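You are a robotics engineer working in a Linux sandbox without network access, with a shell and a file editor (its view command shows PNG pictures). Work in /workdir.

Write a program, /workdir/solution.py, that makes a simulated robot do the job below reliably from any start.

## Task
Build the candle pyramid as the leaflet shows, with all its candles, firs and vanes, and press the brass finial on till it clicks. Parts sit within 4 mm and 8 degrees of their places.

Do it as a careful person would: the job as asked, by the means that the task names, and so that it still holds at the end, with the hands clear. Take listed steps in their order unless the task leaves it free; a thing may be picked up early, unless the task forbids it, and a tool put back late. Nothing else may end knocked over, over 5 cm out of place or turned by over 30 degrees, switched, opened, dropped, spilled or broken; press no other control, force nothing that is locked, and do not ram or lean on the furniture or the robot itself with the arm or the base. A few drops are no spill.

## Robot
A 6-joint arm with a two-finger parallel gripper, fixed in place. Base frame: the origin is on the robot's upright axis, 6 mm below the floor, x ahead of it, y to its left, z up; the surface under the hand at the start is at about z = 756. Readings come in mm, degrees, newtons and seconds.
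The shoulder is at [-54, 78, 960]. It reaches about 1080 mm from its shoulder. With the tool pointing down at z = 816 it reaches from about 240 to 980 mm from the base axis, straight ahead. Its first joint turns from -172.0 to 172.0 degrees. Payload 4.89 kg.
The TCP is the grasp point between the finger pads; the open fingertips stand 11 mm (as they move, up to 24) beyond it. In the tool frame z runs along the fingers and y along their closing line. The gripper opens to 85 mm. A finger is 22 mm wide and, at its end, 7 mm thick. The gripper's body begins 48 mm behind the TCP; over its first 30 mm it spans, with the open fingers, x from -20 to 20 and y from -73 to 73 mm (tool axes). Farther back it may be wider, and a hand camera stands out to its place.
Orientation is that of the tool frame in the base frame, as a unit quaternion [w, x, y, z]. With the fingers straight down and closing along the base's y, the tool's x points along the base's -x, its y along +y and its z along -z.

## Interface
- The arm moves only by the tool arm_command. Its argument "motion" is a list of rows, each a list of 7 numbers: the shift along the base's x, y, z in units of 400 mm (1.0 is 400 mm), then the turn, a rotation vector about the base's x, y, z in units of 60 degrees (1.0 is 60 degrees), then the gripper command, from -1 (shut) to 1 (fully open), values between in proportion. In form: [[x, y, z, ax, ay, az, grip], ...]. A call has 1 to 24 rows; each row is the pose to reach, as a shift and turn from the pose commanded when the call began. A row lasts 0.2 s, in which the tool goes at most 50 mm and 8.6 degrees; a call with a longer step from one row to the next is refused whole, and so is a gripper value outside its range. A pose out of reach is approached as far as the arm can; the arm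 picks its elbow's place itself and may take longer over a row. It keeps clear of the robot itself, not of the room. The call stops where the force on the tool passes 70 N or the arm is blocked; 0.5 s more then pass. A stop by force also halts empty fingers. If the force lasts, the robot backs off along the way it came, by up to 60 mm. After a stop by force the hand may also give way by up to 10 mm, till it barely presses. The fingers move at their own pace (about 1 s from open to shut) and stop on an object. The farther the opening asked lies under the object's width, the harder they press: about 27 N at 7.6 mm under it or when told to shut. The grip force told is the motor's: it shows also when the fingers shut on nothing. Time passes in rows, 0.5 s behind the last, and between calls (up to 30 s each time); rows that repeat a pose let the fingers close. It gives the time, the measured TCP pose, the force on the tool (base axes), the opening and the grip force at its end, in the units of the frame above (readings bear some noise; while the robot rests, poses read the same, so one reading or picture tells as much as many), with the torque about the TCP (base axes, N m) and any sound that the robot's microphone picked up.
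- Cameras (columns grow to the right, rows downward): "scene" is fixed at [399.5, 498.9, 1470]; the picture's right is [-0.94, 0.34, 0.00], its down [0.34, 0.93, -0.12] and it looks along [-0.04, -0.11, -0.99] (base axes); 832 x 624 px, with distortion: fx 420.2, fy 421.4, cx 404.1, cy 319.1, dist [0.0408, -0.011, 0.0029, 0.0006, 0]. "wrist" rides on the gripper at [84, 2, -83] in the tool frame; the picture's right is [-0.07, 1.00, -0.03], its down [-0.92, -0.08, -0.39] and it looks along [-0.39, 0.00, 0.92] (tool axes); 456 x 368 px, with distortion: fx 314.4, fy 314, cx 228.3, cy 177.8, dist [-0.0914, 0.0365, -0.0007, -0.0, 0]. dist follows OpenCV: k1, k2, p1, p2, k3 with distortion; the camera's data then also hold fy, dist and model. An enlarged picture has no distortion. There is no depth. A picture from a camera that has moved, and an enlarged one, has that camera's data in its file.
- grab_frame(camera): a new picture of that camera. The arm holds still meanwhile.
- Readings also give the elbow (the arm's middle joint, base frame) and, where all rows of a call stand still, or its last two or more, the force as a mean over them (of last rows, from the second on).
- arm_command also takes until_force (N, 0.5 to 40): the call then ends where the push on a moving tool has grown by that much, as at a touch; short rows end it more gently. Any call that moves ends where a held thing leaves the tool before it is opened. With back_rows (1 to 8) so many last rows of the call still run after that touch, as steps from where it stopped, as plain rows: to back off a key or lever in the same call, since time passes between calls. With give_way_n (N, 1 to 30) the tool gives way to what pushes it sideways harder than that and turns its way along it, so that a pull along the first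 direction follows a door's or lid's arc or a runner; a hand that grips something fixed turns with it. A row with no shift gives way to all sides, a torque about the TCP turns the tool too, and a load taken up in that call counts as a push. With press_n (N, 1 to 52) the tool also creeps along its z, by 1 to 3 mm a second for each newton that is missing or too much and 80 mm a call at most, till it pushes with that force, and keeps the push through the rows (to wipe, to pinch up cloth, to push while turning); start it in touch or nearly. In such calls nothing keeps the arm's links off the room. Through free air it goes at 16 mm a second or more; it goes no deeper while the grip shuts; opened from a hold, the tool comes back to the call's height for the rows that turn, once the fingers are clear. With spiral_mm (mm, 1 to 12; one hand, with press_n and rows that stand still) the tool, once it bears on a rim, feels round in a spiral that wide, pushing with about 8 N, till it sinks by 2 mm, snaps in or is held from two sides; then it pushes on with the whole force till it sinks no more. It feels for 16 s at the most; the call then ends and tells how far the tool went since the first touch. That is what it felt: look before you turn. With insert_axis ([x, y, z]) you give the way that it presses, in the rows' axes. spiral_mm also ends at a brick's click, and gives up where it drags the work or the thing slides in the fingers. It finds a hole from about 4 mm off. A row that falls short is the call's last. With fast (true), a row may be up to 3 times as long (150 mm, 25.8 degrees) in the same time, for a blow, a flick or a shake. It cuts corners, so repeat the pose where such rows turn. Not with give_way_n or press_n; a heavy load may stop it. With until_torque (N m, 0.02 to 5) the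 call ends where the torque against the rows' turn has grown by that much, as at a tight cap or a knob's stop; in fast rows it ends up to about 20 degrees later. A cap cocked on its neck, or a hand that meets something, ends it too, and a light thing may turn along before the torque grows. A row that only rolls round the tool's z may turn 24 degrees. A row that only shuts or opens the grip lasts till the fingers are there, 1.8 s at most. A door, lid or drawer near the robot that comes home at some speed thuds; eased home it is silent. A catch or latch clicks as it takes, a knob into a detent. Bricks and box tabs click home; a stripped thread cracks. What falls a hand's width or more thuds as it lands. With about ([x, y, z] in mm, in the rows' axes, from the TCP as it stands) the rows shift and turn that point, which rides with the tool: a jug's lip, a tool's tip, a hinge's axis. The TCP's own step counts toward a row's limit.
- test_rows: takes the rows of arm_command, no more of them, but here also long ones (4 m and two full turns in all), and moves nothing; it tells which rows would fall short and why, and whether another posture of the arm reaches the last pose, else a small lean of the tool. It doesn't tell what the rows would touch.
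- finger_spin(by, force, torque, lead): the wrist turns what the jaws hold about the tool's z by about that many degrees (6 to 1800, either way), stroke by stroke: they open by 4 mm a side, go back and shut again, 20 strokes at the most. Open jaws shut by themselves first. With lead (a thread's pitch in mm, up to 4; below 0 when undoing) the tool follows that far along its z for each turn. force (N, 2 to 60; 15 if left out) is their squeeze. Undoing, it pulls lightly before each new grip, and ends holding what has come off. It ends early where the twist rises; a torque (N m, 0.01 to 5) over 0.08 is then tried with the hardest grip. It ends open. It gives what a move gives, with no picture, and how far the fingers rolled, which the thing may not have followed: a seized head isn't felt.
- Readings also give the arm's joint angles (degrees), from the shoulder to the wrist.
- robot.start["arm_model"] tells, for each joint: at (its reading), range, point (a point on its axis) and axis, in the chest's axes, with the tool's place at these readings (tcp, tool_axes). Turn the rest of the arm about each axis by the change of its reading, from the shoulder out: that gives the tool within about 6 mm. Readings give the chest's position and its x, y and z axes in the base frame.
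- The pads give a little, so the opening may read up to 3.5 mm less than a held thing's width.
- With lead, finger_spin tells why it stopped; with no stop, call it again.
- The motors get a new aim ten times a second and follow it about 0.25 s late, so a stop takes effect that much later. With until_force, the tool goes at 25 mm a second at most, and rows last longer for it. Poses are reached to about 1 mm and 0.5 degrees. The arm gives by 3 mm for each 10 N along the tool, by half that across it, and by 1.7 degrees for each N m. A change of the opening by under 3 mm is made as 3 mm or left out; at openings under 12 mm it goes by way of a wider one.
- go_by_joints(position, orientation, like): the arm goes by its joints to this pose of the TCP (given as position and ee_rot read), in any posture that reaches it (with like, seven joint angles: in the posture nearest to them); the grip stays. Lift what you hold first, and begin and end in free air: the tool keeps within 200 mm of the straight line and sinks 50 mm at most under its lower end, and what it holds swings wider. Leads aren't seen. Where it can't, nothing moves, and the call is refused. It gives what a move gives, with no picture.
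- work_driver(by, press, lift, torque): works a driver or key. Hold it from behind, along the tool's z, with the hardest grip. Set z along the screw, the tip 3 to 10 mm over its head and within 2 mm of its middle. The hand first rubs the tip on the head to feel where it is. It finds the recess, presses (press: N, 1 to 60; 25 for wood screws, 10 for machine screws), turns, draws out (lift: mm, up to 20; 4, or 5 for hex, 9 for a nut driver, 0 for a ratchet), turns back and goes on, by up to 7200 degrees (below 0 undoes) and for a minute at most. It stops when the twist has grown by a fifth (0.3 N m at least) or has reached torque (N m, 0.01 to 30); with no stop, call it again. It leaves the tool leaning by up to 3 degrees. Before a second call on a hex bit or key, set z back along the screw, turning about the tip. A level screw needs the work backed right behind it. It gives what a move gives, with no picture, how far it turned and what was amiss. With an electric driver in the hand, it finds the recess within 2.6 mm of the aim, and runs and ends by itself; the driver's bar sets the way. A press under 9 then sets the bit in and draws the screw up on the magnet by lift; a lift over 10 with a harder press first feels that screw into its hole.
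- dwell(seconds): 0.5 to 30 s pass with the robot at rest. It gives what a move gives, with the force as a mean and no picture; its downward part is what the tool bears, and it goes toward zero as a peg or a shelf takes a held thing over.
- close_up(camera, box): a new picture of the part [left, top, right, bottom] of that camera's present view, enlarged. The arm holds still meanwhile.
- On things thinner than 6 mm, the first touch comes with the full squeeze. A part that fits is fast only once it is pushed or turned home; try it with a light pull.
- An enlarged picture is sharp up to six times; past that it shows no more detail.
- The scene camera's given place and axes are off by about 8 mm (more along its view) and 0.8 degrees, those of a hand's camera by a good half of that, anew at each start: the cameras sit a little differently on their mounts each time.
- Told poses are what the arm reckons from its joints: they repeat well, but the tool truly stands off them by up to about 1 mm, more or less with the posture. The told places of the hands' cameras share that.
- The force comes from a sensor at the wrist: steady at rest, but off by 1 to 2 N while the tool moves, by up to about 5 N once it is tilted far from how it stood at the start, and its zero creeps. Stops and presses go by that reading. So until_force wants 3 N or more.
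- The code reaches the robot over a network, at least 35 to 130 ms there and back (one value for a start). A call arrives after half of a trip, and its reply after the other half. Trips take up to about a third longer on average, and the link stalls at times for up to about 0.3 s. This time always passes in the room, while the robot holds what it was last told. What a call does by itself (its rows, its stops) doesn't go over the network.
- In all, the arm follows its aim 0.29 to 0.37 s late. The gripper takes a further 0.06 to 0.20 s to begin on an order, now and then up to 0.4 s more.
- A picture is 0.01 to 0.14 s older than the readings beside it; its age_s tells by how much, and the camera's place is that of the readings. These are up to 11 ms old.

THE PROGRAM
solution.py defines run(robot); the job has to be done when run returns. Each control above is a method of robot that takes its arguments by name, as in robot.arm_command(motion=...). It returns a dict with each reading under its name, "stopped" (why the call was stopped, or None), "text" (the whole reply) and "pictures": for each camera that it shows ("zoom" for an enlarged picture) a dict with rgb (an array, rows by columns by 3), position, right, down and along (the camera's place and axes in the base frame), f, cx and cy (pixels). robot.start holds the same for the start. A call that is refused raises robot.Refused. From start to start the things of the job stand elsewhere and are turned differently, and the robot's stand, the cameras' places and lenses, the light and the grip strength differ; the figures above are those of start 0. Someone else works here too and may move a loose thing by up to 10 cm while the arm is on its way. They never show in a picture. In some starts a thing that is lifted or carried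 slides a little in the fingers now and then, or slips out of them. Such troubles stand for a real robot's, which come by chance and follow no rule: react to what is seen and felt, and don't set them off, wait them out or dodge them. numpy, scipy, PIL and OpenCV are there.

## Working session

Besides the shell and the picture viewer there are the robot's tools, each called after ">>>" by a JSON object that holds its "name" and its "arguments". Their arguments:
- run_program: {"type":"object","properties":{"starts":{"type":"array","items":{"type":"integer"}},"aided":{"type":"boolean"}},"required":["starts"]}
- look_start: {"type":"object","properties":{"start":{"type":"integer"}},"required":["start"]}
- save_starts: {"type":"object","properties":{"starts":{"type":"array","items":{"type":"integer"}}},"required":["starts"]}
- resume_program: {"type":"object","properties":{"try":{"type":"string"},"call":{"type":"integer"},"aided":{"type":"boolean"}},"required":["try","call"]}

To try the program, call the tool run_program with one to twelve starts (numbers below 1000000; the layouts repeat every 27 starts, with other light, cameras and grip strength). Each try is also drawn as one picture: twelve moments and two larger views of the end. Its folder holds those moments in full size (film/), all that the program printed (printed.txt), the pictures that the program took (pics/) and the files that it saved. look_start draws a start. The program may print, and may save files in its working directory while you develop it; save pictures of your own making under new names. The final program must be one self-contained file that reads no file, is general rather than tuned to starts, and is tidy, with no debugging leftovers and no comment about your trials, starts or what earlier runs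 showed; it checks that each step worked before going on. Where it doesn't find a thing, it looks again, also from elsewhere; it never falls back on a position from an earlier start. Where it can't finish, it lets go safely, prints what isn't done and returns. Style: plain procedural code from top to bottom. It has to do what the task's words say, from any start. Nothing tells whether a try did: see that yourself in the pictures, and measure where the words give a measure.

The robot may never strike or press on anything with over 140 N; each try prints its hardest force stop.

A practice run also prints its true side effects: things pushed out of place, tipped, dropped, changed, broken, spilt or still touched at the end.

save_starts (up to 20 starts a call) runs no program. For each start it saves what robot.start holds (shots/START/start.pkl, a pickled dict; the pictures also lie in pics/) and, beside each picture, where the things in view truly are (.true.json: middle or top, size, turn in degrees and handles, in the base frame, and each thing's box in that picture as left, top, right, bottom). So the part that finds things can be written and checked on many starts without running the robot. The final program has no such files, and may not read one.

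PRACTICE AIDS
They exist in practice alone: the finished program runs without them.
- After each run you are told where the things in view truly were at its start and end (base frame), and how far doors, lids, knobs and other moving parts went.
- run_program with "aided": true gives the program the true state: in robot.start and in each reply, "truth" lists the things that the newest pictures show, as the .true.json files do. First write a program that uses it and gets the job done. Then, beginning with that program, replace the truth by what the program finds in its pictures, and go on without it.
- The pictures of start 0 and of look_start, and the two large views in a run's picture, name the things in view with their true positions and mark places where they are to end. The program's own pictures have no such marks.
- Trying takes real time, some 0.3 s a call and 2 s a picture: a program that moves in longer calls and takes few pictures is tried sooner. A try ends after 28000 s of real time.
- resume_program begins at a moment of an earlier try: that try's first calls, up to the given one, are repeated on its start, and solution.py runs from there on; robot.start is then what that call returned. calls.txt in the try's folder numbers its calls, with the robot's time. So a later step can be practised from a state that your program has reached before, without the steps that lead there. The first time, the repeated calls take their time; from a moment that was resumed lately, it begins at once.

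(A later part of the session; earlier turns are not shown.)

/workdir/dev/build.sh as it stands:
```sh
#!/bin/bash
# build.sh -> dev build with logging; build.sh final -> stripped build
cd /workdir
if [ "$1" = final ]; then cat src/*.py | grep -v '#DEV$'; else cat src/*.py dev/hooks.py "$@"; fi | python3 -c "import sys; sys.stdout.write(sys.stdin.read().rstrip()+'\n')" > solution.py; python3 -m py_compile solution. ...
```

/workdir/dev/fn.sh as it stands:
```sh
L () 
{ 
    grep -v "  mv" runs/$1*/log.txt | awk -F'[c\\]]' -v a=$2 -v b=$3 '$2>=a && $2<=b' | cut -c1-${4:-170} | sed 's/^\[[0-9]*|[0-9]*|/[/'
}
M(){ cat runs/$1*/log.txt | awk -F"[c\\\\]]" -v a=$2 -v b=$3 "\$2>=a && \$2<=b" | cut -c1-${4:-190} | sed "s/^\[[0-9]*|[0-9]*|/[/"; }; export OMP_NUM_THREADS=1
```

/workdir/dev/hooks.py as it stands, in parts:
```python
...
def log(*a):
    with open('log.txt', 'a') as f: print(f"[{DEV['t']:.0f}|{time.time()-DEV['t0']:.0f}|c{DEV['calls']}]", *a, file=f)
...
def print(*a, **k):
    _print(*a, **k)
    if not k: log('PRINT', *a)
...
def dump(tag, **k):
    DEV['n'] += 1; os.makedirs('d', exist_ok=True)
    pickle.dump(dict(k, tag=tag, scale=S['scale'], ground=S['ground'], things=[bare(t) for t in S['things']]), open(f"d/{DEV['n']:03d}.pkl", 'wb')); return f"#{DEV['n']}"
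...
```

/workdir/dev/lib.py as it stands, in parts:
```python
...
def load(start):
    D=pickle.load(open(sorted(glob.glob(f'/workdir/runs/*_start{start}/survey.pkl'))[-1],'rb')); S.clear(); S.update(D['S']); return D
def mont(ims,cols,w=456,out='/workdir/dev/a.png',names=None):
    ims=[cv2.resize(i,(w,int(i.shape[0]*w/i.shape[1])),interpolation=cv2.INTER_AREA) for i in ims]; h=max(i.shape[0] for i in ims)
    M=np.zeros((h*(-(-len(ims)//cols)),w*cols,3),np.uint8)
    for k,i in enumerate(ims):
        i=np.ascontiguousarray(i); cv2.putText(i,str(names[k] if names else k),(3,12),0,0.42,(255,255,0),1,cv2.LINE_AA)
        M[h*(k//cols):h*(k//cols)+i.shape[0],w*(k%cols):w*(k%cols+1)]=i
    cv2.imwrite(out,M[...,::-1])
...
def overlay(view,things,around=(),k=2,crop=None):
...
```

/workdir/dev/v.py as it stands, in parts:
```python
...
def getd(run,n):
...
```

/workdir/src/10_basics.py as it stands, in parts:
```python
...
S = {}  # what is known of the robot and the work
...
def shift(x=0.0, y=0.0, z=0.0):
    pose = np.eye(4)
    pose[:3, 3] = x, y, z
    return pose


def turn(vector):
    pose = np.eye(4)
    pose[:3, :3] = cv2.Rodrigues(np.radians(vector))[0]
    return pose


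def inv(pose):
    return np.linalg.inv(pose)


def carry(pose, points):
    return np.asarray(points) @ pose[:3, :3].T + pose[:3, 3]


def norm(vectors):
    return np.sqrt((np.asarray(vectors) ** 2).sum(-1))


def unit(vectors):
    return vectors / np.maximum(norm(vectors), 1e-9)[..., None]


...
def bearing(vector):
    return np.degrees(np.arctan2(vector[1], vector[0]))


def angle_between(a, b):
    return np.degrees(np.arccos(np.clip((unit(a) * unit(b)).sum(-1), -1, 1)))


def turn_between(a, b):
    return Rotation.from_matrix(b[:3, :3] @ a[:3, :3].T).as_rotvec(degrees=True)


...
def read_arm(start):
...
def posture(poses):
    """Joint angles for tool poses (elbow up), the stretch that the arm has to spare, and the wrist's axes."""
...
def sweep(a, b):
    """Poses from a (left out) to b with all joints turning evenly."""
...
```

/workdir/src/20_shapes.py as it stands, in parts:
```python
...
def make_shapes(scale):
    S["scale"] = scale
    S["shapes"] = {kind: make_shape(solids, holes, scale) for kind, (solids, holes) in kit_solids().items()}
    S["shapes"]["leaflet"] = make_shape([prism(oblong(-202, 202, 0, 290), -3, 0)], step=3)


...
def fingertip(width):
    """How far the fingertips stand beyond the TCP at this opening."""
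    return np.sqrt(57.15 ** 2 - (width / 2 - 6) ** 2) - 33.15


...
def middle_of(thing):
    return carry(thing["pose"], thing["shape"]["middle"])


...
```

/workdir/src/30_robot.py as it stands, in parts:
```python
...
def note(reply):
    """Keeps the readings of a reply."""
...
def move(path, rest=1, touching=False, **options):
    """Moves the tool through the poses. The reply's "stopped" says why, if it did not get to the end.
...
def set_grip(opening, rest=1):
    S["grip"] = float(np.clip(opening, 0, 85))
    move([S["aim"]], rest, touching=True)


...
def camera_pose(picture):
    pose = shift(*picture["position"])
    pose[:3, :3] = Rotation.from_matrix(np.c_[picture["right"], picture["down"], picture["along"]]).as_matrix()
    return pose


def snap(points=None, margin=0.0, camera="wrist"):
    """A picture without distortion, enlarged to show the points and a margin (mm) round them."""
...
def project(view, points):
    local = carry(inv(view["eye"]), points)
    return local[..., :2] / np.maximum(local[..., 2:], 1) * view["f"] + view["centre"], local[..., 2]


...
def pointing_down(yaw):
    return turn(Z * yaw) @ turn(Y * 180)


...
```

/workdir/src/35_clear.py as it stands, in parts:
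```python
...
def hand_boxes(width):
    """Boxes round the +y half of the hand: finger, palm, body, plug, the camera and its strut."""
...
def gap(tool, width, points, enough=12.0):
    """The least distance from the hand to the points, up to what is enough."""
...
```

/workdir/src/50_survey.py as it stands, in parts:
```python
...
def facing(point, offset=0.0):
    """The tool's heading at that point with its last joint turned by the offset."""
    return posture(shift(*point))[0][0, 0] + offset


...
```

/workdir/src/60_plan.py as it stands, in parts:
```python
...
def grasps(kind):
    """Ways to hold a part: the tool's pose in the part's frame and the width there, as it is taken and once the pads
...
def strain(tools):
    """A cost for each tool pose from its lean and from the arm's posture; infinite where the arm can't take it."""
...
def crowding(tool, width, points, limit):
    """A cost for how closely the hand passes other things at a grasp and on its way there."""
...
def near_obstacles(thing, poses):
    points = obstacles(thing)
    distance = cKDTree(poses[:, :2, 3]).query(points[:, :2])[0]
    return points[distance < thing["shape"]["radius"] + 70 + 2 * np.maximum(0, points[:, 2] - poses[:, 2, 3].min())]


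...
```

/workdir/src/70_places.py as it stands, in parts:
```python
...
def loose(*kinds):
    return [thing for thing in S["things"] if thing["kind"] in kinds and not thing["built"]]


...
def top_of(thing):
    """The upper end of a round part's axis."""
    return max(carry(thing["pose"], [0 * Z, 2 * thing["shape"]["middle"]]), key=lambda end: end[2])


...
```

```bash
cd /workdir && . dev/fn.sh && grep -h "passed its limit" runs/0{15,16,17,18,19,20}*/log.txt | cut -c1-520; grep -l "passed its limit" runs/0{15,16,17,18,19,20}*/log.txt; grep -E "plan vane|search vane" runs/020_start224/log.txt | cut -c1-330; cat dev/v.py; python3 dev/v.py 020_start224 2 600 150 151
```

```text
[1567|2030|c1091]   mv  [255.6 232.  790.5] e [ 0.2 -0.2 -0.5] F [-1.27 -1.35  6.31] T [-0.01, -0.01, 0.0] w 0.0 stopped in row 2: the force on the tool passed its limit at  {'stops so far': '1, the hardest at 135 N', 'stopped in row 2': 'the force on the tool passed its limit at 135 N (the readings are from after the stop); the commanded pose is now the measured one'}
runs/020_start224/log.txt
[1538|2006|c1080] #149 search vane [(array([-246.,  -70.,   15.]), 0.74), (array([-246.,   24.,   15.]), 0.71), (array([-246.,  -23.,   15.]), 0.7), (array([-300.,  248.,   -0.]), 0.66), (array([-247.,  118.,   15.]), 0.66), (array([-303., -175.,    1.]), 0.69)]
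[1554|2021|c1085] plan vane [-303. -175.    1.] cost 72 w 14.5 lean 25 seat None tip [ 5.4 -0.9  5.7]
[1577|2038|c1099] plan vane [-300.  248.   -1.] cost 19 w 11.1 lean 30 seat 5 tip [6.1 0.  4.7]
[1703|2173|c1192] #173 search vane [(array([-246.,  -70.,   15.]), 0.74), (array([-246.,   24.,   15.]), 0.71), (array([-246.,  -23.,   15.]), 0.7), (array([-247.,  118.,   15.]), 0.66)]
[1710|2178|c1196] plan vane [-246.  -70.   14.] cost 11 w 11.1 lean 3 seat 4 tip [6.1 0.  3.5]
[1756|2250|c1239] plan vane [-247.   24.   15.] cost 26 w 11.1 lean 13 seat 0 tip [6.1 0.  4.7]
[1802|2321|c1280] plan vane [-246.  -24.   14.] cost 24 w 11.1 lean 13 seat 1 tip [6.1 0.  4.7]
[1863|2405|c1325] plan vane [-247.  117.   15.] cost 31 w 11.1 lean 23 seat 3 tip [7.1 0.  7.5]
[1958|2518|c1399] plan vane [-149.   95.    7.] cost 40 w 11.1 lean 36 seat 2 tip [6.6 0.  7.7]
"""v.py RUN COLS WIDTH n[:view][r] ... -> dev/a.png ; r = raw"""
exec(open('/workdir/dev/lib.py').read())
def getd(run,n):
    d=pickle.load(open(glob.glob(f'/workdir/runs/{run}*/d/{int(n):03d}.pkl')[0],'rb'))
    if S.get('scale')!=d['scale']: make_shapes(d['scale']); [f.cache_clear() for f in (grasps,surface,hand_boxes,hand_corners)]
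    for t in d['things']+[d[k] for k in ('before','found') if k in d]: t['shape']=S['shapes'][t['kind']]
    S.update(ground=d['ground'],things=d['things'],base=d['things'][0],lost=[],held=None)
    if 'found' in d:
        d['me']=min((t for t in d['things'] if t['kind']==d['found']['kind']),key=lambda t:abs(t['pose']-d['before']['pose']).sum(),default=d['before']); d['around']=others(d['me'])
    if d['views']: S['mount']=inv(d['views'][0]['tool'])@d['views'][0]['eye']
    return d
if __name__=='__main__' and sys.argv[0].endswith('v.py'):
    run,cols,w=sys.argv[1],int(sys.argv[2]),int(sys.argv[3]); ims=[];nm=[]
    for a in sys.argv[4:]:
        if '_' in a: run=a; continue
        raw=a.endswith('r'); a=a.rstrip('r'); n,*k=a.split(':'); d=getd(run,n)
        for v in ([d['views'][int(k[0])]] if k else d['views']):
            T=[] if raw else [d['found']] if d['tag'] in('fit','hold') else d['things']
            ims.append(overlay(v,T,d.get('around',d['things'])+([d['me']] if 'me' in d and len(T)>1 else []))); nm.append(f"{n} {d['tag']}")
    mont(ims,cols,w,names=nm)
```

View /workdir/dev/a.png

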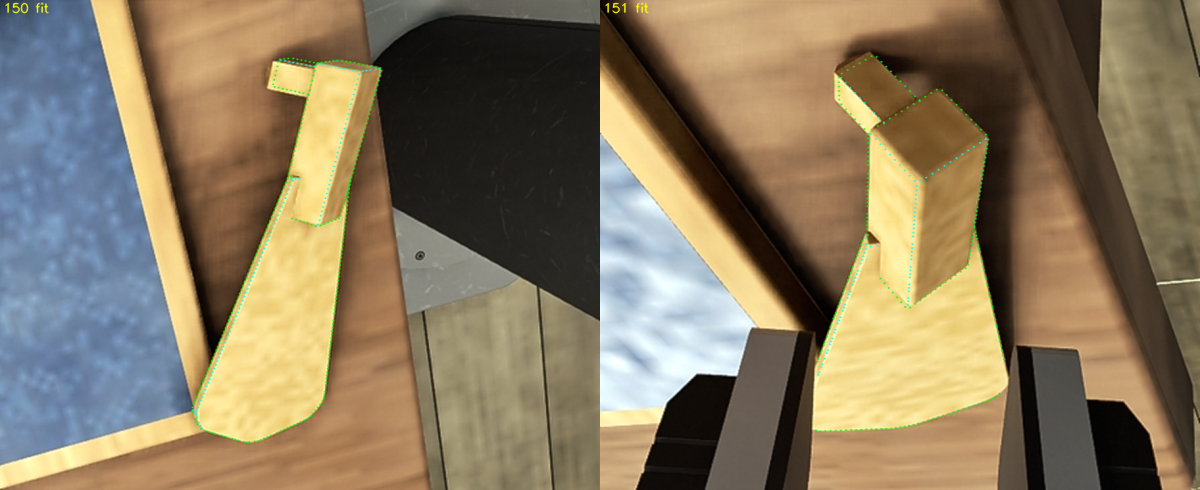

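```bash
cd /workdir && . dev/fn.sh && cat >> dev/lib.py <<'E'
def state(run,call):
    S.clear(); S.update(pickle.load(open(glob.glob(f'/workdir/runs/{run}*/st/{call}.pkl')[0],'rb'))); make_shapes(S['scale'])
    for f in (grasps,surface,hand_boxes,hand_corners): f.cache_clear()
    for t in S['things'] + S['lost']: t['shape'] = S['shapes'][t['kind']]
    S['base'] = S['things'][0]
def uv(t): return carry(inv(S['ground']),middle_of(t)).round()
E
cat > /tmp/q.py <<'E'
exec(open('/workdir/dev/lib.py').read())
state('020_start224',1093)
print({k:S[k] for k in ('shoulder','offset','upper','fore','wrist','hand')})
t=[t for t in loose('vane') if uv(t)[1]<-150][0]; print(inv(S['ground'])@t['pose'])
pts=near_obstacles(t,t['pose'][None]); seen={}
for g in grasps('vane'):
    T=g['taken']['tool']; W=t['pose']@T; w=g['taken']['width']
    sk=round(norm(turn_between(T,g['held']['tool'])))
    if angle_between(W[:3,2],-Z)>58 or T[1,1]+T[2,1]*.1<0: continue
    key=(round(np.degrees(np.arctan2(T[1,2],-T[2,2]))),sk,round(np.degrees(np.arcsin(T[0,2]))))
    c=g['cost']+crowding(W,w,pts,999)
    if key not in seen or c<seen[key][0]: seen[key]=(c,g['cost'],min(strain(np.array([W,W@turn(Z*180)]))),posture(W)[0][0].round(),carry(T,Z*fingertip(w)).round(1))
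for k in sorted(seen): v=seen[k]; print(k,'%.0f g%.0f st%.0f'%v[:3],v[3].astype(int),v[4])
E
python3 /tmp/q.py
```

```text
{'shoulder': array([ 60. ,   0. , 959.9]), 'offset': np.float64(134.00050000000005), 'upper': np.float64(425.02506946511573), 'fore': np.float64(392.0048056610577), 'wrist': np.float64(100.03187999999997), 'hand': np.float64(242.07866)}
[[  -0.92   -0.21   -0.33 -262.34]
 [   0.38   -0.67   -0.64 -190.78]
 [  -0.08   -0.72    0.69    3.39]
 [   0.      0.      0.      1.  ]]
(0, 0, -30) inf g10 stinf [ 56  81 161 289 125 -93] [7.6 0.8 7.3]
(0, 0, -20) inf g10 stinf [  33  105  166  322   98 -108] [7.1 0.  7.5]
(0, 0, -10) 14 g12 stinf [ -11 -198  166    5   57 -141] [6.6 0.  7.7]
(0, 0, 0) 13 g13 stinf [ -33 -166  167    9   44 -175] [6.1 0.  6.2]
(0, 0, 10) 10 g10 stinf [ -55 -131  167   10   51  145] [5.8 0.  6.2]
(0, 0, 20) 11 g11 stinf [-45 -67 176  79  51 150] [5.1 0.  7.5]
(0, 0, 30) 15 g10 stinf [-35  -1 173 138  51 154] [4.6 0.  7.3]
(15, 15, -30) inf g25 stinf [ 56  53 164 248 125 -91] [6.1 0.4 4.8]
(15, 15, -20) 28 g28 stinf [  42   61  170  266  108 -103] [ 7.1 -0.4  7.5]
(15, 15, -10) 22 g22 stinf [  23   88  176  298   87 -118] [6.1 0.3 4.8]
(15, 15, 0) 28 g27 stinf [   5  125  180  330   70 -136] [6.1 0.8 2.3]
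(15, 15, 10) 21 g20 stinf [  -8   39  180  229   60 -153] [6.5 0.6 2.3]
(15, 15, 20) 21 g18 stinf [ -15   -3  174  166   57 -167] [6.5 0.3 3.6]
(15, 15, 30) 22 g17 stinf [ -17   -3  167  145   56 -176] [6.1 0.  4.7]
(30, 30, -30) 20 g20 stinf [ 56  26 159 201 125 -89] [ 6.1 -0.   4.7]
(30, 30, -20) 19 g18 stinf [  45   22  163  205  112 -100] [5.3 1.2 2.7]
(30, 30, -10) 19 g19 stinf [  34   16  166  202   98 -111] [5.4 2.  1.3]
(30, 30, 0) 19 g19 stinf [  22    8  167  191   86 -122] [ 6.1  2.8 -0.1]
(30, 30, 10) 18 g18 stinf [  11    0  166  174   75 -134] [6.8 2.  1.3]
(30, 30, 20) 18 g18 stinf [   3   -4  163  157   68 -145] [7.  1.2 2.7]
(30, 30, 30) 19 g19 stinf [  -3   -2  159  142   64 -155] [6.7 0.5 3.8]
(42, 42, -30) 40 g40 stinf [ 55  18 153 174 125 -89] [4.1 2.3 2.1]
(42, 42, -20) 41 g41 stinf [ 47  12 155 175 114 -98] [4.7 2.5 1.9]
(42, 42, -10) 42 g42 stinf [  38    6  157  171  103 -107] [5.4 2.6 1.8]
(42, 42, 0) 44 g44 stinf [  28    2  157  165   93 -116] [6.1 2.7 1.7]
(42, 42, 10) 43 g43 stinf [  19   -1  156  155   84 -125] [6.5 1.6 2.9]
(42, 42, 20) 47 g47 stinf [  12   -2  154  145   76 -134] [6.1 0.  4.7]
(42, 42, 30) 46 g46 st10 [   6    2  152  137   71 -142] [ 8.9  1.5 -0.4]
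(75, 15, -30) inf g44 st13 [ 56  21 131 120 123 -85] [15.  -0.2  4.1]
(75, 15, -20) inf g54 st11 [ 50  18 132 121 116 -91] [14.6  1.   3.9]
(75, 15, -10) 59 g57 st9 [ 45  16 131 120 109 -96] [15.5 -3.2  4.3]
(75, 15, 0) 43 g42 st8 [  38   15  132  119  102 -101] [15.  -1.7  4. ]
(75, 15, 10) 40 g39 st8 [  32   14  132  117   95 -107] [15.2  1.   3.9]
(75, 15, 30) inf g49 st10 [  20   17  131  111   82 -117] [15. -1.  1.]
(90, 0, -30) inf g11 st17 [ 55  29 121 103 122 -85] [16.5 -2.6  4.4]
(90, 0, -20) inf g11 st15 [ 50  27 121 103 116 -89] [16.1 -2.8  4.5]
(90, 0, -10) inf g12 st14 [ 45  25 121 103 109 -93] [15.5 -3.   4.6]
(90, 0, 0) 22 g15 st13 [ 40  24 121 102 103 -97] [15.  -3.   4.6]
(90, 0, 10) inf g13 st13 [  34   24  121  101   97 -101] [14.5 -3.   4.7]
(90, 0, 20) inf g12 st14 [  29   25  121  100   91 -104] [14.  -2.8 -0.2]
(90, 0, 30) inf g11 st15 [  23   26  121   98   85 -108] [13.5 -2.6 -0.2]
```

```bash
cd /workdir && . dev/fn.sh && L 020_start223 572 830 150 | grep -v "fit \(cross\|shaft\|pillar\)" | head -70; n=$(grep -m2 " search finial" runs/020_start223/log.txt | tail -1 | sed 's/.*#\([0-9]*\).*/\1/'); python3 dev/v.py 020_start223 2 800 ${n}r
```

```text
[c572] ===== finial
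[c586] #84 fit finial 2 d[ 10.18   6.85 -11.67] r[ 15.  -21.9 151.8] s0.40 m0.08 n80 tilt81.4 z11.7
[c590] #85 fit finial 2 d[0.48 6.16 1.99] r[-1.9  6.4 44.4] s0.33 m0.26 n105 tilt90.5 z30.8
[c594] #86 fit finial 2 d[-9.5  -0.09  3.25] r[  2.6 -12.3  -8.3] s0.26 m0.42 n112 tilt42.4 z20.0
[c598] #87 fit finial 2 d[-4.31  4.07  4.08] r[38.5 15.9 26.1] s0.19 m0.23 n109 tilt70.2 z29.2
[c598] #88 search finial []
[c633] #89 fit finial 2 d[-4.01 -3.01  8.06] r[ -0.2 -13.  -17.7] s0.26 m0.31 n107 tilt72.1 z31.3
[c637] #90 fit finial 2 d[-2.42 -5.55 -0.11] r[13.9 -7.2 -4.9] s0.47 m0.53 n103 tilt2.0 z16.7
[c643] #91 fit finial 2 d[-6.38  4.5  -2.46] r[ -8.4 -28.6  -4.9] s0.28 m0.46 n100 tilt28.0 z16.2
[c643] PRINT Setback: a finial is not where it was.
[c645] ===== crossbar
[c655] #92 search finial [(array([-82.,  -4.,  32.]), 0.63)]
[c661] plan crossbar [281. 113.   6.] cost 12 w 24.3 lean 10 seat 0 tip [0.2 0.  4.5]
[c670] #94 hold d[ 0.09  1.06 -0.18] r[-0.2 -0.   0.1] s0.78 g-0.05 | slid d[ 0.27  1.11 -0.84] r[-0.5  0.3  0.1] s0.83 g0.01 
[c680] #98 hold d[ 0.21 -0.26  0.22] r[-0.3  0.3  0.1] s0.68 g-0.04 | slid d[ 0.29 -0.3   0.76] r[-0.1  0.   0.1] s0.72 g0.13 
[c694] insert crossbar [0. 0.] got [ 0.59  0.7  32.89]
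[c695] #99 stuck
[c711] insert crossbar [-0.2  0. ] got [0.19 0.7  1.19]
[c718] seated crossbar [0.02 0.25 0.54] tilt 0.2 yaw 0.1
[c718] ===== finial
[c724] #101 fit finial 2 d[-6.41 -3.07  0.74] r[-176.2    5.3   -7.8] s0.24 m0.32 n104 tilt167.1 z52.2
[c724] PRINT Setback: a finial is not where it was.
[c726] ===== finial
[c740] #102 fit finial 2 d[-0.32 -1.17 10.53] r[-3.1  7.1 -6.5] s0.34 m0.24 n102 tilt25.4 z28.4
[c744] #103 fit finial 2 d[-5.53  6.33 -4.35] r[-174.6    1.8   -8.1] s0.38 m0.51 n109 tilt172.8 z47.4
[c748] #104 fit finial 2 d[ 5.91  5.29 13.46] r[-2.2 -0.1 -1.4] s0.21 m0.16 n102 tilt97.2 z41.2
[c748] #105 search finial []
[c779] PRINT Setback: no finial can be found.
[c781] ===== finial
[c816] #106 fit finial 2 d[13.16 15.94 -6.05] r[14.9  1.6 -0.4] s0.45 m0.15 n83 tilt7.1 z12.4
[c822] #107 fit finial 2 d[-13.58   6.14   3.13] r[-17.5  12.1   8.6] s0.28 m0.05 n108 tilt15.9 z16.2
[c822] PRINT Setback: a finial is not where it was.
[c824] ===== hub
```

View /workdir/dev/a.png

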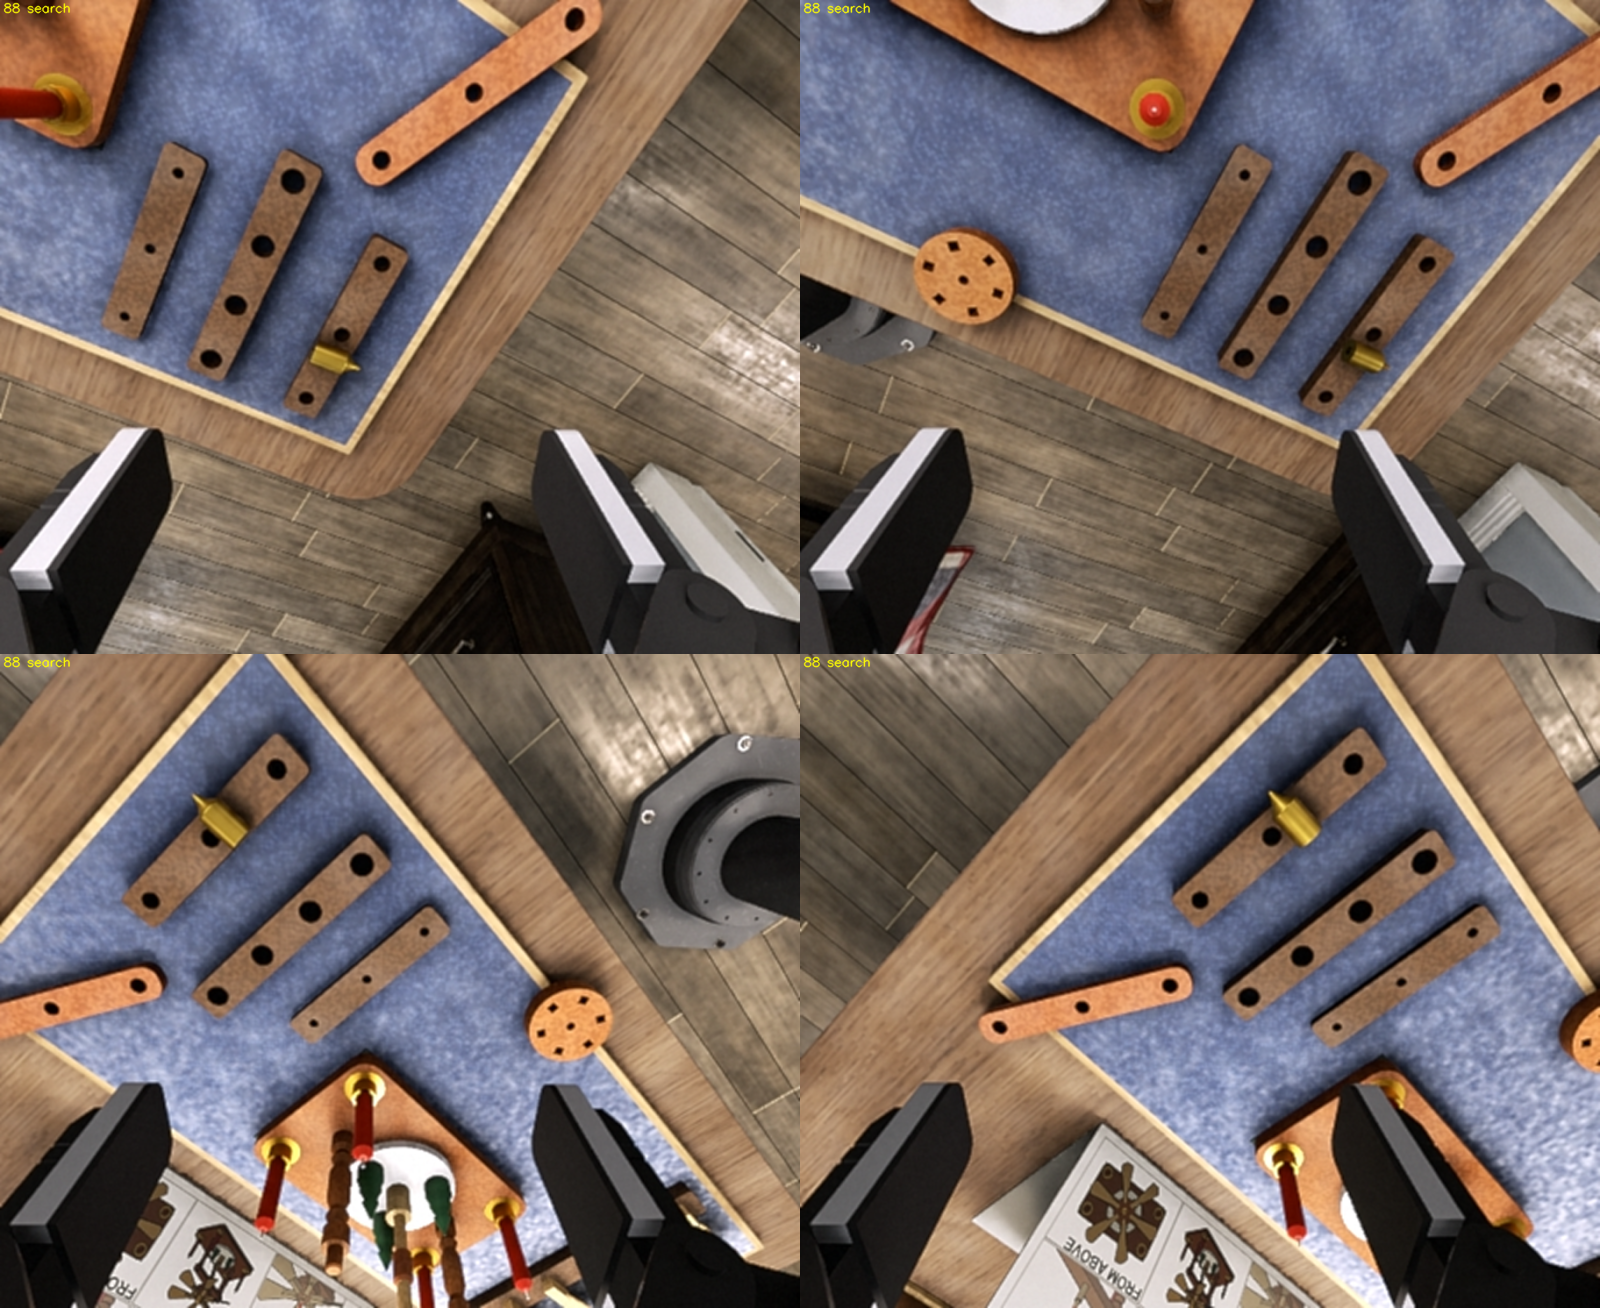

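```bash
cd /workdir && . dev/fn.sh && grep "fit shaft" runs/020_start224/log.txt | cut -c1-130 | sed 's/^\[[0-9]*|[0-9]*|/[/' | awk 'NR<=10 || (NR>=48 && NR<=64)'; L 020_start224 775 860 150 | grep -E "insert|hold|seated|plan"; python3 dev/v.py 020_start224 4 400 1 2 3 4
```

```text
[c87] #7 fit shaft 1 d[-1.22 -1.73  0.15] r[1.9 1.3 0. ] s0.11 m0.07 n51 tilt2.3 z0.5
[c91] #8 fit shaft 2 d[-0.6   1.73 -5.88] r[-10.7  12.4   1.5] s0.13 m0.11 n99 tilt16.1 z-3.1
[c105] #9 fit shaft 2 d[-1.04 -3.05 -0.57] r[1.1 5.2 0.9] s0.27 m0.27 n108 tilt92.2 z3.8
[c109] #10 fit shaft 2 d[3.65 1.35 4.08] r[9.1 8.3 8.4] s0.30 m0.30 n108 tilt89.7 z14.9
[c113] #11 fit shaft 2 d[-1.18  0.97 14.14] r[1.3 4.2 8.2] s0.20 m0.20 n108 tilt103.7 z45.9
[c117] #12 fit shaft 2 d[-1.52 -2.01  8.97] r[-13.8   7.1   3.1] s0.28 m0.28 n108 tilt89.9 z15.2
[c121] #13 fit shaft 2 d[-3.39  3.9   3.52] r[-1.3 14.3 10. ] s0.27 m0.27 n108 tilt89.7 z15.5
[c125] #14 fit shaft 2 d[ 1.48 -0.53 10.38] r[-15.1   6.7   2.8] s0.16 m0.16 n107 tilt117.2 z57.2
[c129] #15 fit shaft 2 d[ 7.65  0.25 -4.02] r[-12.9 -26.  -13.8] s0.10 m0.10 n108 tilt91.6 z16.0
[c133] #16 fit shaft 2 d[ 0.79 -7.23 -5.98] r[-17.8  15.8   1.2] s0.19 m0.02 n108 tilt97.9 z13.1
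[c736] #98 fit shaft 2 d[ 1.27 -0.21 -5.79] r[-3.4  8.5  0.2] s0.37 m0.37 n108 tilt89.9 z-0.6
[c740] #99 fit shaft 2 d[-0.69  1.42  1.04] r[ 3.1 -1.3  2.4] s0.25 m0.25 n108 tilt104.9 z28.4
[c777] #100 fit shaft 2 d[ 1.82  0.09 -6.01] r[-1.4  7.7  1.2] s0.33 m0.33 n108 tilt90.2 z-1.2
[c783] #101 fit shaft 2 d[ 0.6  -0.43 -0.47] r[ 0.2 -0.3  0.7] s0.78 m0.78 n108 tilt91.2 z24.0
[c786] #102 fit shaft 1 d[-0.25 -0.12 -0.01] r[-0. -0.  0.] s0.77 m0.74 n55 tilt91.2 z24.0
[c835] #109 fit shaft 2 d[ 0.99 -0.59 -0.97] r[-0.3 -0.3 -0.5] s0.75 m0.70 n98 tilt0.1 z36.5
[c989] #137 fit shaft 2 d[-0.42  0.2   0.84] r[ 0. -0. -0.] s0.76 m0.76 n101 tilt0.1 z37.1
[c1044] #144 fit shaft 2 d[ 0.32  0.09 -0.11] r[-0.  0. -0.] s0.79 m0.76 n97 tilt0.0 z37.0
[c1456] #218 fit shaft 2 d[-0.15 -0.2   0.19] r[0.  0.1 0. ] s0.74 m0.55 n73 tilt0.2 z37.2
[c783] plan shaft [ 283. -130.   21.] cost 32 w 9.4 lean 48 seat 0 tip [ 6.1  3.5 85. ]
[c792] #103 hold d[-0.1   0.08  0.09] r[ 0.  -0.2 -0. ] s0.71 g0.04 | slid d[-0.34  0.06  0.16] r[ 0.  -0.2 -0. ] s0.71 g0.05 
[c799] #105 hold d[0.07 0.2  0.09] r[-0.1 -0.   0.1] s0.80 g0.09 | slid d[0.1  0.2  0.21] r[-0.1 -0.1  0.1] s0.82 g0.11 
[c803] insert shaft [0. 0.] got [-0.49  0.33 16.92]
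[c808] insert shaft [0.4 0. ] got [ 0.29 -0.49 17.42]
[c813] insert shaft [0.6 0.4] got [ 0.31  0.51 17.22]
[c828] insert shaft [-0.6 -0.6] got [-1.29  0.14  0.32]
[c835] seated shaft [ 0.06 -0.68 -0.59] tilt 0.0 yaw -15.4
[c841] plan pillar [253. -10.  61.] cost 5 w 17.8 lean 0 seat 1 tip [ 0.   0.  74.3]
[c850] #112 hold d[-0.   -0.18  0.05] r[-0.2 -0.   0. ] s0.70 g0.03 | slid d[-0.67 -0.16  1.01] r[-0.2  0.3  0.1] s0.70 g0.06 
[c856] #114 hold d[ 0.05 -0.01  0.12] r[ 0.1 -0.   0.1] s0.62 g-0.07 | slid d[-0.53 -0.    1.02] r[ 0.1  0.3 -0. ] s0.64 g-0.01 
```

View /workdir/dev/a.png

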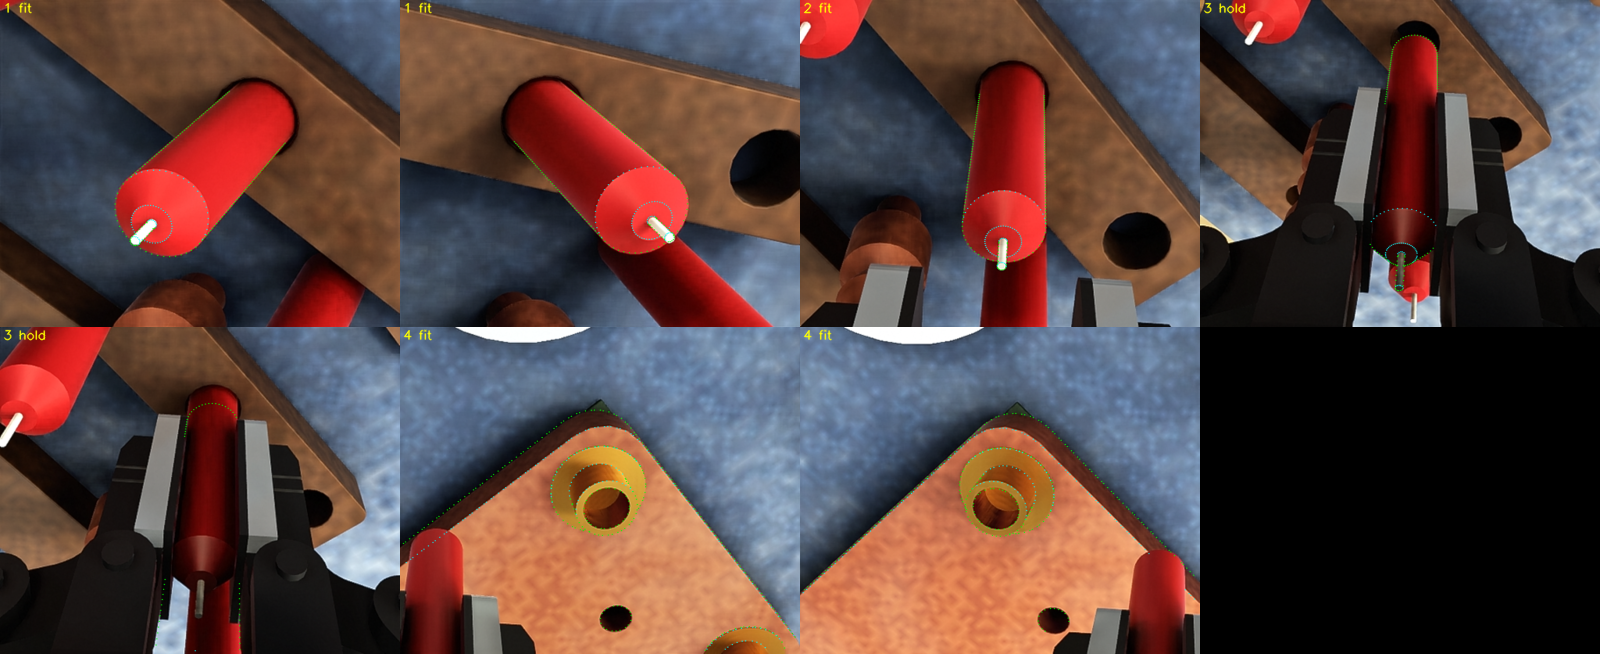

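```bash
cd /workdir && . dev/fn.sh && M 020_start224 40 62 150; cat > /tmp/q.py <<'E'
exec(open('/workdir/dev/v.py').read())
for n in (2,3,4):
    d=getd('020_start224',n); sh=loose('shaft')[0]; P=carry(sh['pose'],sh['shape']['skin'])
    print(n,middle_of(sh),top_of(sh),[(v['tool'][:3,3].round(),round(gap(v['tool'],v['width'],P,60),1)) for v in d['views']])
d=getd('020_start224',3); ims=[overlay(v,loose('shaft'),[]) for v in d['views']]
d=getd('020_start224',7); ims+=[overlay(v,loose('shaft'),[]) for v in d['views']]
mont(ims,3,520)
E
python3 /tmp/q.py
```

```text
[c43] ===== candle
[c49] #1 fit candle 2 d[ 0.81 -0.08 -0.71] r[-0.6 -0.1 -5.3] s0.83 m0.83 n100 tilt0.1 z-0.4
[c49] plan candle [209. -24.  38.] cost 3 w 13.1 lean 0 seat 3 tip [ 0.   0.  32.7]
[c52] #2 fit candle 1 d[0.03 0.17 0.01] r[ 0.   0.  -0.1] s0.86 m0.86 n50 tilt0.1 z-0.4
[c53]   mv {'until_force': 6} [752.6 289.5 834.5] e [-0.1 -0.1  0.3] F [-0.5  0.3  0.3] T [-0.05, -0.07, 0.01] w 19.9  
[c54]   mv {'until_force': 5} [752.6 289.4 818.1] e [-0.1 -0.2 -0.1] F [-0.2  0.3 -0.1] T [-0.06, -0.01, 0.01] w 19.9  
[c57]   mv {'until_force': 8} [752.3 289.2 839.5] e [-0.4 -0.4 -0.7] F [-0.2  0.4 -0.6] T [-0.06, -0.04, -0.01] w 13.1  
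[c58] #3 hold d[-0.07 -0.05 -0.28] r[-0.2  0.3  0. ] s0.76 g0.18 | slid d[-0.45 -0.04  0.04] r[-0.2  0.7 -0. ] s0.78 g0.27 
[c62] #4 fit base 2 d[ 0.4   0.5  -0.16] r[ 0.  -0.   0.1] s0.66 m0.64 n95 tilt0.0 z17.8
2 [788.4  233.01 829.32] [788.18 232.85 896.48] [(array([753., 289., 876.]), np.float64(12.0))]
3 [788.4  233.01 829.32] [788.18 232.85 896.48] [(array([753., 289., 839.]), np.float64(13.5)), (array([753., 289., 818.]), np.float64(13.4))]
4 [788.4  233.01 829.32] [788.18 232.85 896.48] [(array([492., 338., 879.]), np.float64(60.0)), (array([440., 424., 878.]), np.float64(60.0))]
```

View /workdir/dev/a.png

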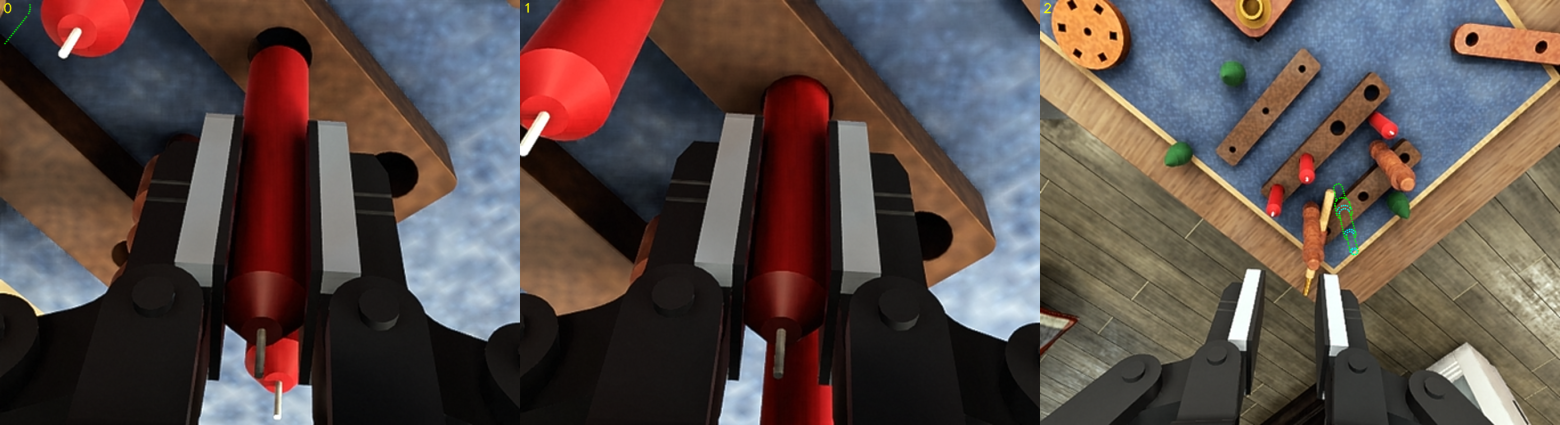

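```bash
cd /workdir && . dev/fn.sh && cat > dev/x_self.py <<'E'
def run(robot):
    start = robot.start
    S.update(robot=robot, lenses=start.get("pictures"), grip=85.0, held=None, things=[], lost=[], setbacks=0, clicked=False, dice=np.random.default_rng(0))
    note(start); read_arm(start); S["aim"] = S["tool"]
    S["mount"] = S["told mount"] = inv(S["tool"]) @ camera_pose(start["pictures"]["wrist"])
    cam = camera_pose(start["pictures"]["scene"])[:3, 3]; out = unit((cam - S['shoulder']) * [1, 1, 0]); V = []
    for spin, widths in ((180, (0, 13, 30, 60, 85)), (90, (13,))):
        p = cam - 260 * Z + 60 * out
        goal = shift(*p) @ turn(np.cross(out, Z) * 90) @ pointing_down(bearing(out) + spin - 180)
        r = move(sweep(S['aim'], goal)); log(r['stopped'], posture(goal)[0])
        for w in widths:
            set_grip(w, 5)
            v = snap(camera='scene'); spot = project(v, carry(S['tool'], [0, 0, -60]))[0]
            pic = robot.close_up(camera='scene', box=[int(k) for k in (*np.maximum(spot - [260, 195], 0), *np.minimum(spot + [260, 195], [832, 624]))])['pictures']['zoom']
            V.append({"rgb": pic["rgb"], "f": pic["f"], "centre": np.array([pic["cx"], pic["cy"]]), "eye": camera_pose(pic), 'tool': S['tool'], 'width': S['width']})
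    move(sweep(S['aim'], shift(330, 330, 1000) @ pointing_down(facing([330, 330, 1000]))))
    R = []; rng = S['dice']
    while len(R) < 900:
        r, z, a = rng.uniform(220, 430), rng.uniform(770, 1100), rng.uniform(0, 6.28)
        p = np.array([60 + r * .66, r * .75, z]); T = shift(*p) @ turn(np.array([np.cos(a), np.sin(a), 0]) * rng.uniform(0, 45)) @ pointing_down(rng.uniform(-180, 180))
        j = posture(T)[0][0]
        if not (138 < j[2] < 164 and j[1] > -40 and abs(j[4] - 90) < 65 and abs(j[5]) < 168): continue
        path = sweep(S['aim'], T); path = [path[int(k)] for k in np.linspace(0, len(path) - 1, min(len(path), 8))]
        rows = [[*(pose[:3, 3] - S["aim"][:3, 3]) / 400, *turn_between(S["aim"], pose) / 60, 0] for pose in path]
        try: R.append((T, len(rows), robot.test_rows(motion=np.round(rows, 7).tolist())['text']))
        except robot.Refused as e: R.append((T, len(rows), 'REF ' + str(e)))
    pickle.dump(dict(V=V, R=R, S={k: v for k, v in S.items() if k not in ('robot', 'lenses')}), open('self.pkl', 'wb'))
E
dev/build.sh dev/x_self.py
```

```text
2059 solution.py
```

>>> {"name": "run_program", "arguments": {"starts": [0], "aided": true}}

```text
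start 0: the program ran to its end; ended at 69 s after 921 calls; force stops 0; side effects: none; picture: runs/021_start0/film.png
truly, at the start (base frame, mm): red pyramid candle middle [730.0, 247.0, 799.0], turned -13.0 degrees; red pyramid candle middle [740.0, 290.0, 799.0], turned 77.0 degrees; red pyramid candle middle [750.0, 333.0, 799.0], turned 96.0 degrees; red pyramid candle middle [759.0, 376.0, 799.0], turned 151.0 degrees; white turntable middle [416.0, 277.0, 780.0], turned -107.0 degrees; green peg fir middle [723.0, 352.0, 790.0], turned -69.0 degrees; green peg fir middle [778.0, 179.0, 782.0], turned -173.0 degrees; green peg fir middle [890.0, 264.0, 782.0], turned -114.0 degrees; pyramid shaft middle [799.0, 231.0, 831.0], turned 144.0 degrees; turned pillar middle [812.0, 286.0, 825.0], turned -13.0 degrees; turned pillar middle [804.0, 359.0, 825.0], turned -84.0 degrees; pyramid crossbar middle [837.0, 463.0, 770.0], turned 85.0 degrees; vane hub middle [535.0, 257.0, 771.0], turned 120.0 degrees; pyramid vane middle [284.0, 342.0, 777.0], turned 167.0 degrees; pyramid vane middle [295.0, 388.0, 777.0], turned 167.0 degrees; pyramid vane middle [305.0, 434.0, 777.0], turned 167.0 degrees
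truly, at the end (base frame, mm): red pyramid candle middle [730.0, 247.0, 799.0], turned -13.0 degrees; red pyramid candle middle [740.0, 290.0, 799.0], turned 77.0 degrees; red pyramid candle middle [750.0, 333.0, 799.0], turned 96.0 degrees; red pyramid candle middle [759.0, 376.0, 799.0], turned 151.0 degrees; white turntable middle [416.0, 277.0, 780.0], turned -107.0 degrees; green peg fir middle [723.0, 352.0, 790.0], turned -69.0 degrees; green peg fir middle [778.0, 179.0, 782.0], turned -173.0 degrees; green peg fir middle [890.0, 264.0, 782.0], turned -114.0 degrees; pyramid shaft middle [799.0, 231.0, 831.0], turned 144.0 degrees; turned pillar middle [812.0, 286.0, 825.0], turned -13.0 degrees; turned pillar middle [804.0, 359.0, 825.0], turned -84.0 degrees; pyramid crossbar middle [837.0, 463.0, 770.0], turned 85.0 degrees; vane hub middle [535.0, 257.0, 771.0], turned 120.0 degrees; pyramid vane middle [284.0, 342.0, 777.0], turned 167.0 degrees; pyramid vane middle [295.0, 388.0, 777.0], turned 167.0 degrees; pyramid vane middle [305.0, 434.0, 777.0], turned 167.0 degrees
```

```bash
cd /workdir && . dev/fn.sh && cat > /tmp/q.py <<'E'
exec(open('/workdir/dev/lib.py').read())
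D=pickle.load(open('runs/021_start0/self.pkl','rb')); S.update(D['S']); ims=[]
for v in D['V']:
    im=v['rgb'].copy()
    for lo,hi in hand_boxes(round(v['width'])):
        for side in (1,-1):
            c=np.array(list(itertools.product(*zip(lo,hi))))*[1,side,1]
            cv2.polylines(im,[cv2.convexHull(project(v,carry(v['tool'],c))[0].astype(np.int32))],True,(0,255,0),1)
    ims.append(im)
mont(ims,3,560,names=[v['width'] for v in D['V']])
import collections,re
print(collections.Counter(re.sub(r'[\d.]+','N',t)[-150:] for _,_,t in D['R']).most_common(6))
E
python3 /tmp/q.py
```

```text
[('every row is in reach', 768), (' short by N mm and N degrees; no clear posture reaches the last pose from here; it does with the tool turned by [N, N, N] degrees about the base axes)', 31), ('hort by N mm and N degrees; no clear posture reaches the last pose from here; it does with the tool turned by [-N, N, -N] degrees about the base axes)', 20), ('ort by N mm and N degrees; no clear posture reaches the last pose from here; it does with the tool turned by [-N, -N, -N] degrees about the base axes)', 18), ('short by N mm and N degrees; no clear posture reaches the last pose from here; it does with the tool turned by [N, -N, N] degrees about the base axes)', 18), ('short by N mm and N degrees; no clear posture reaches the last pose from here; it does with the tool turned by [-N, N, N] degrees about the base axes)', 15)]
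```

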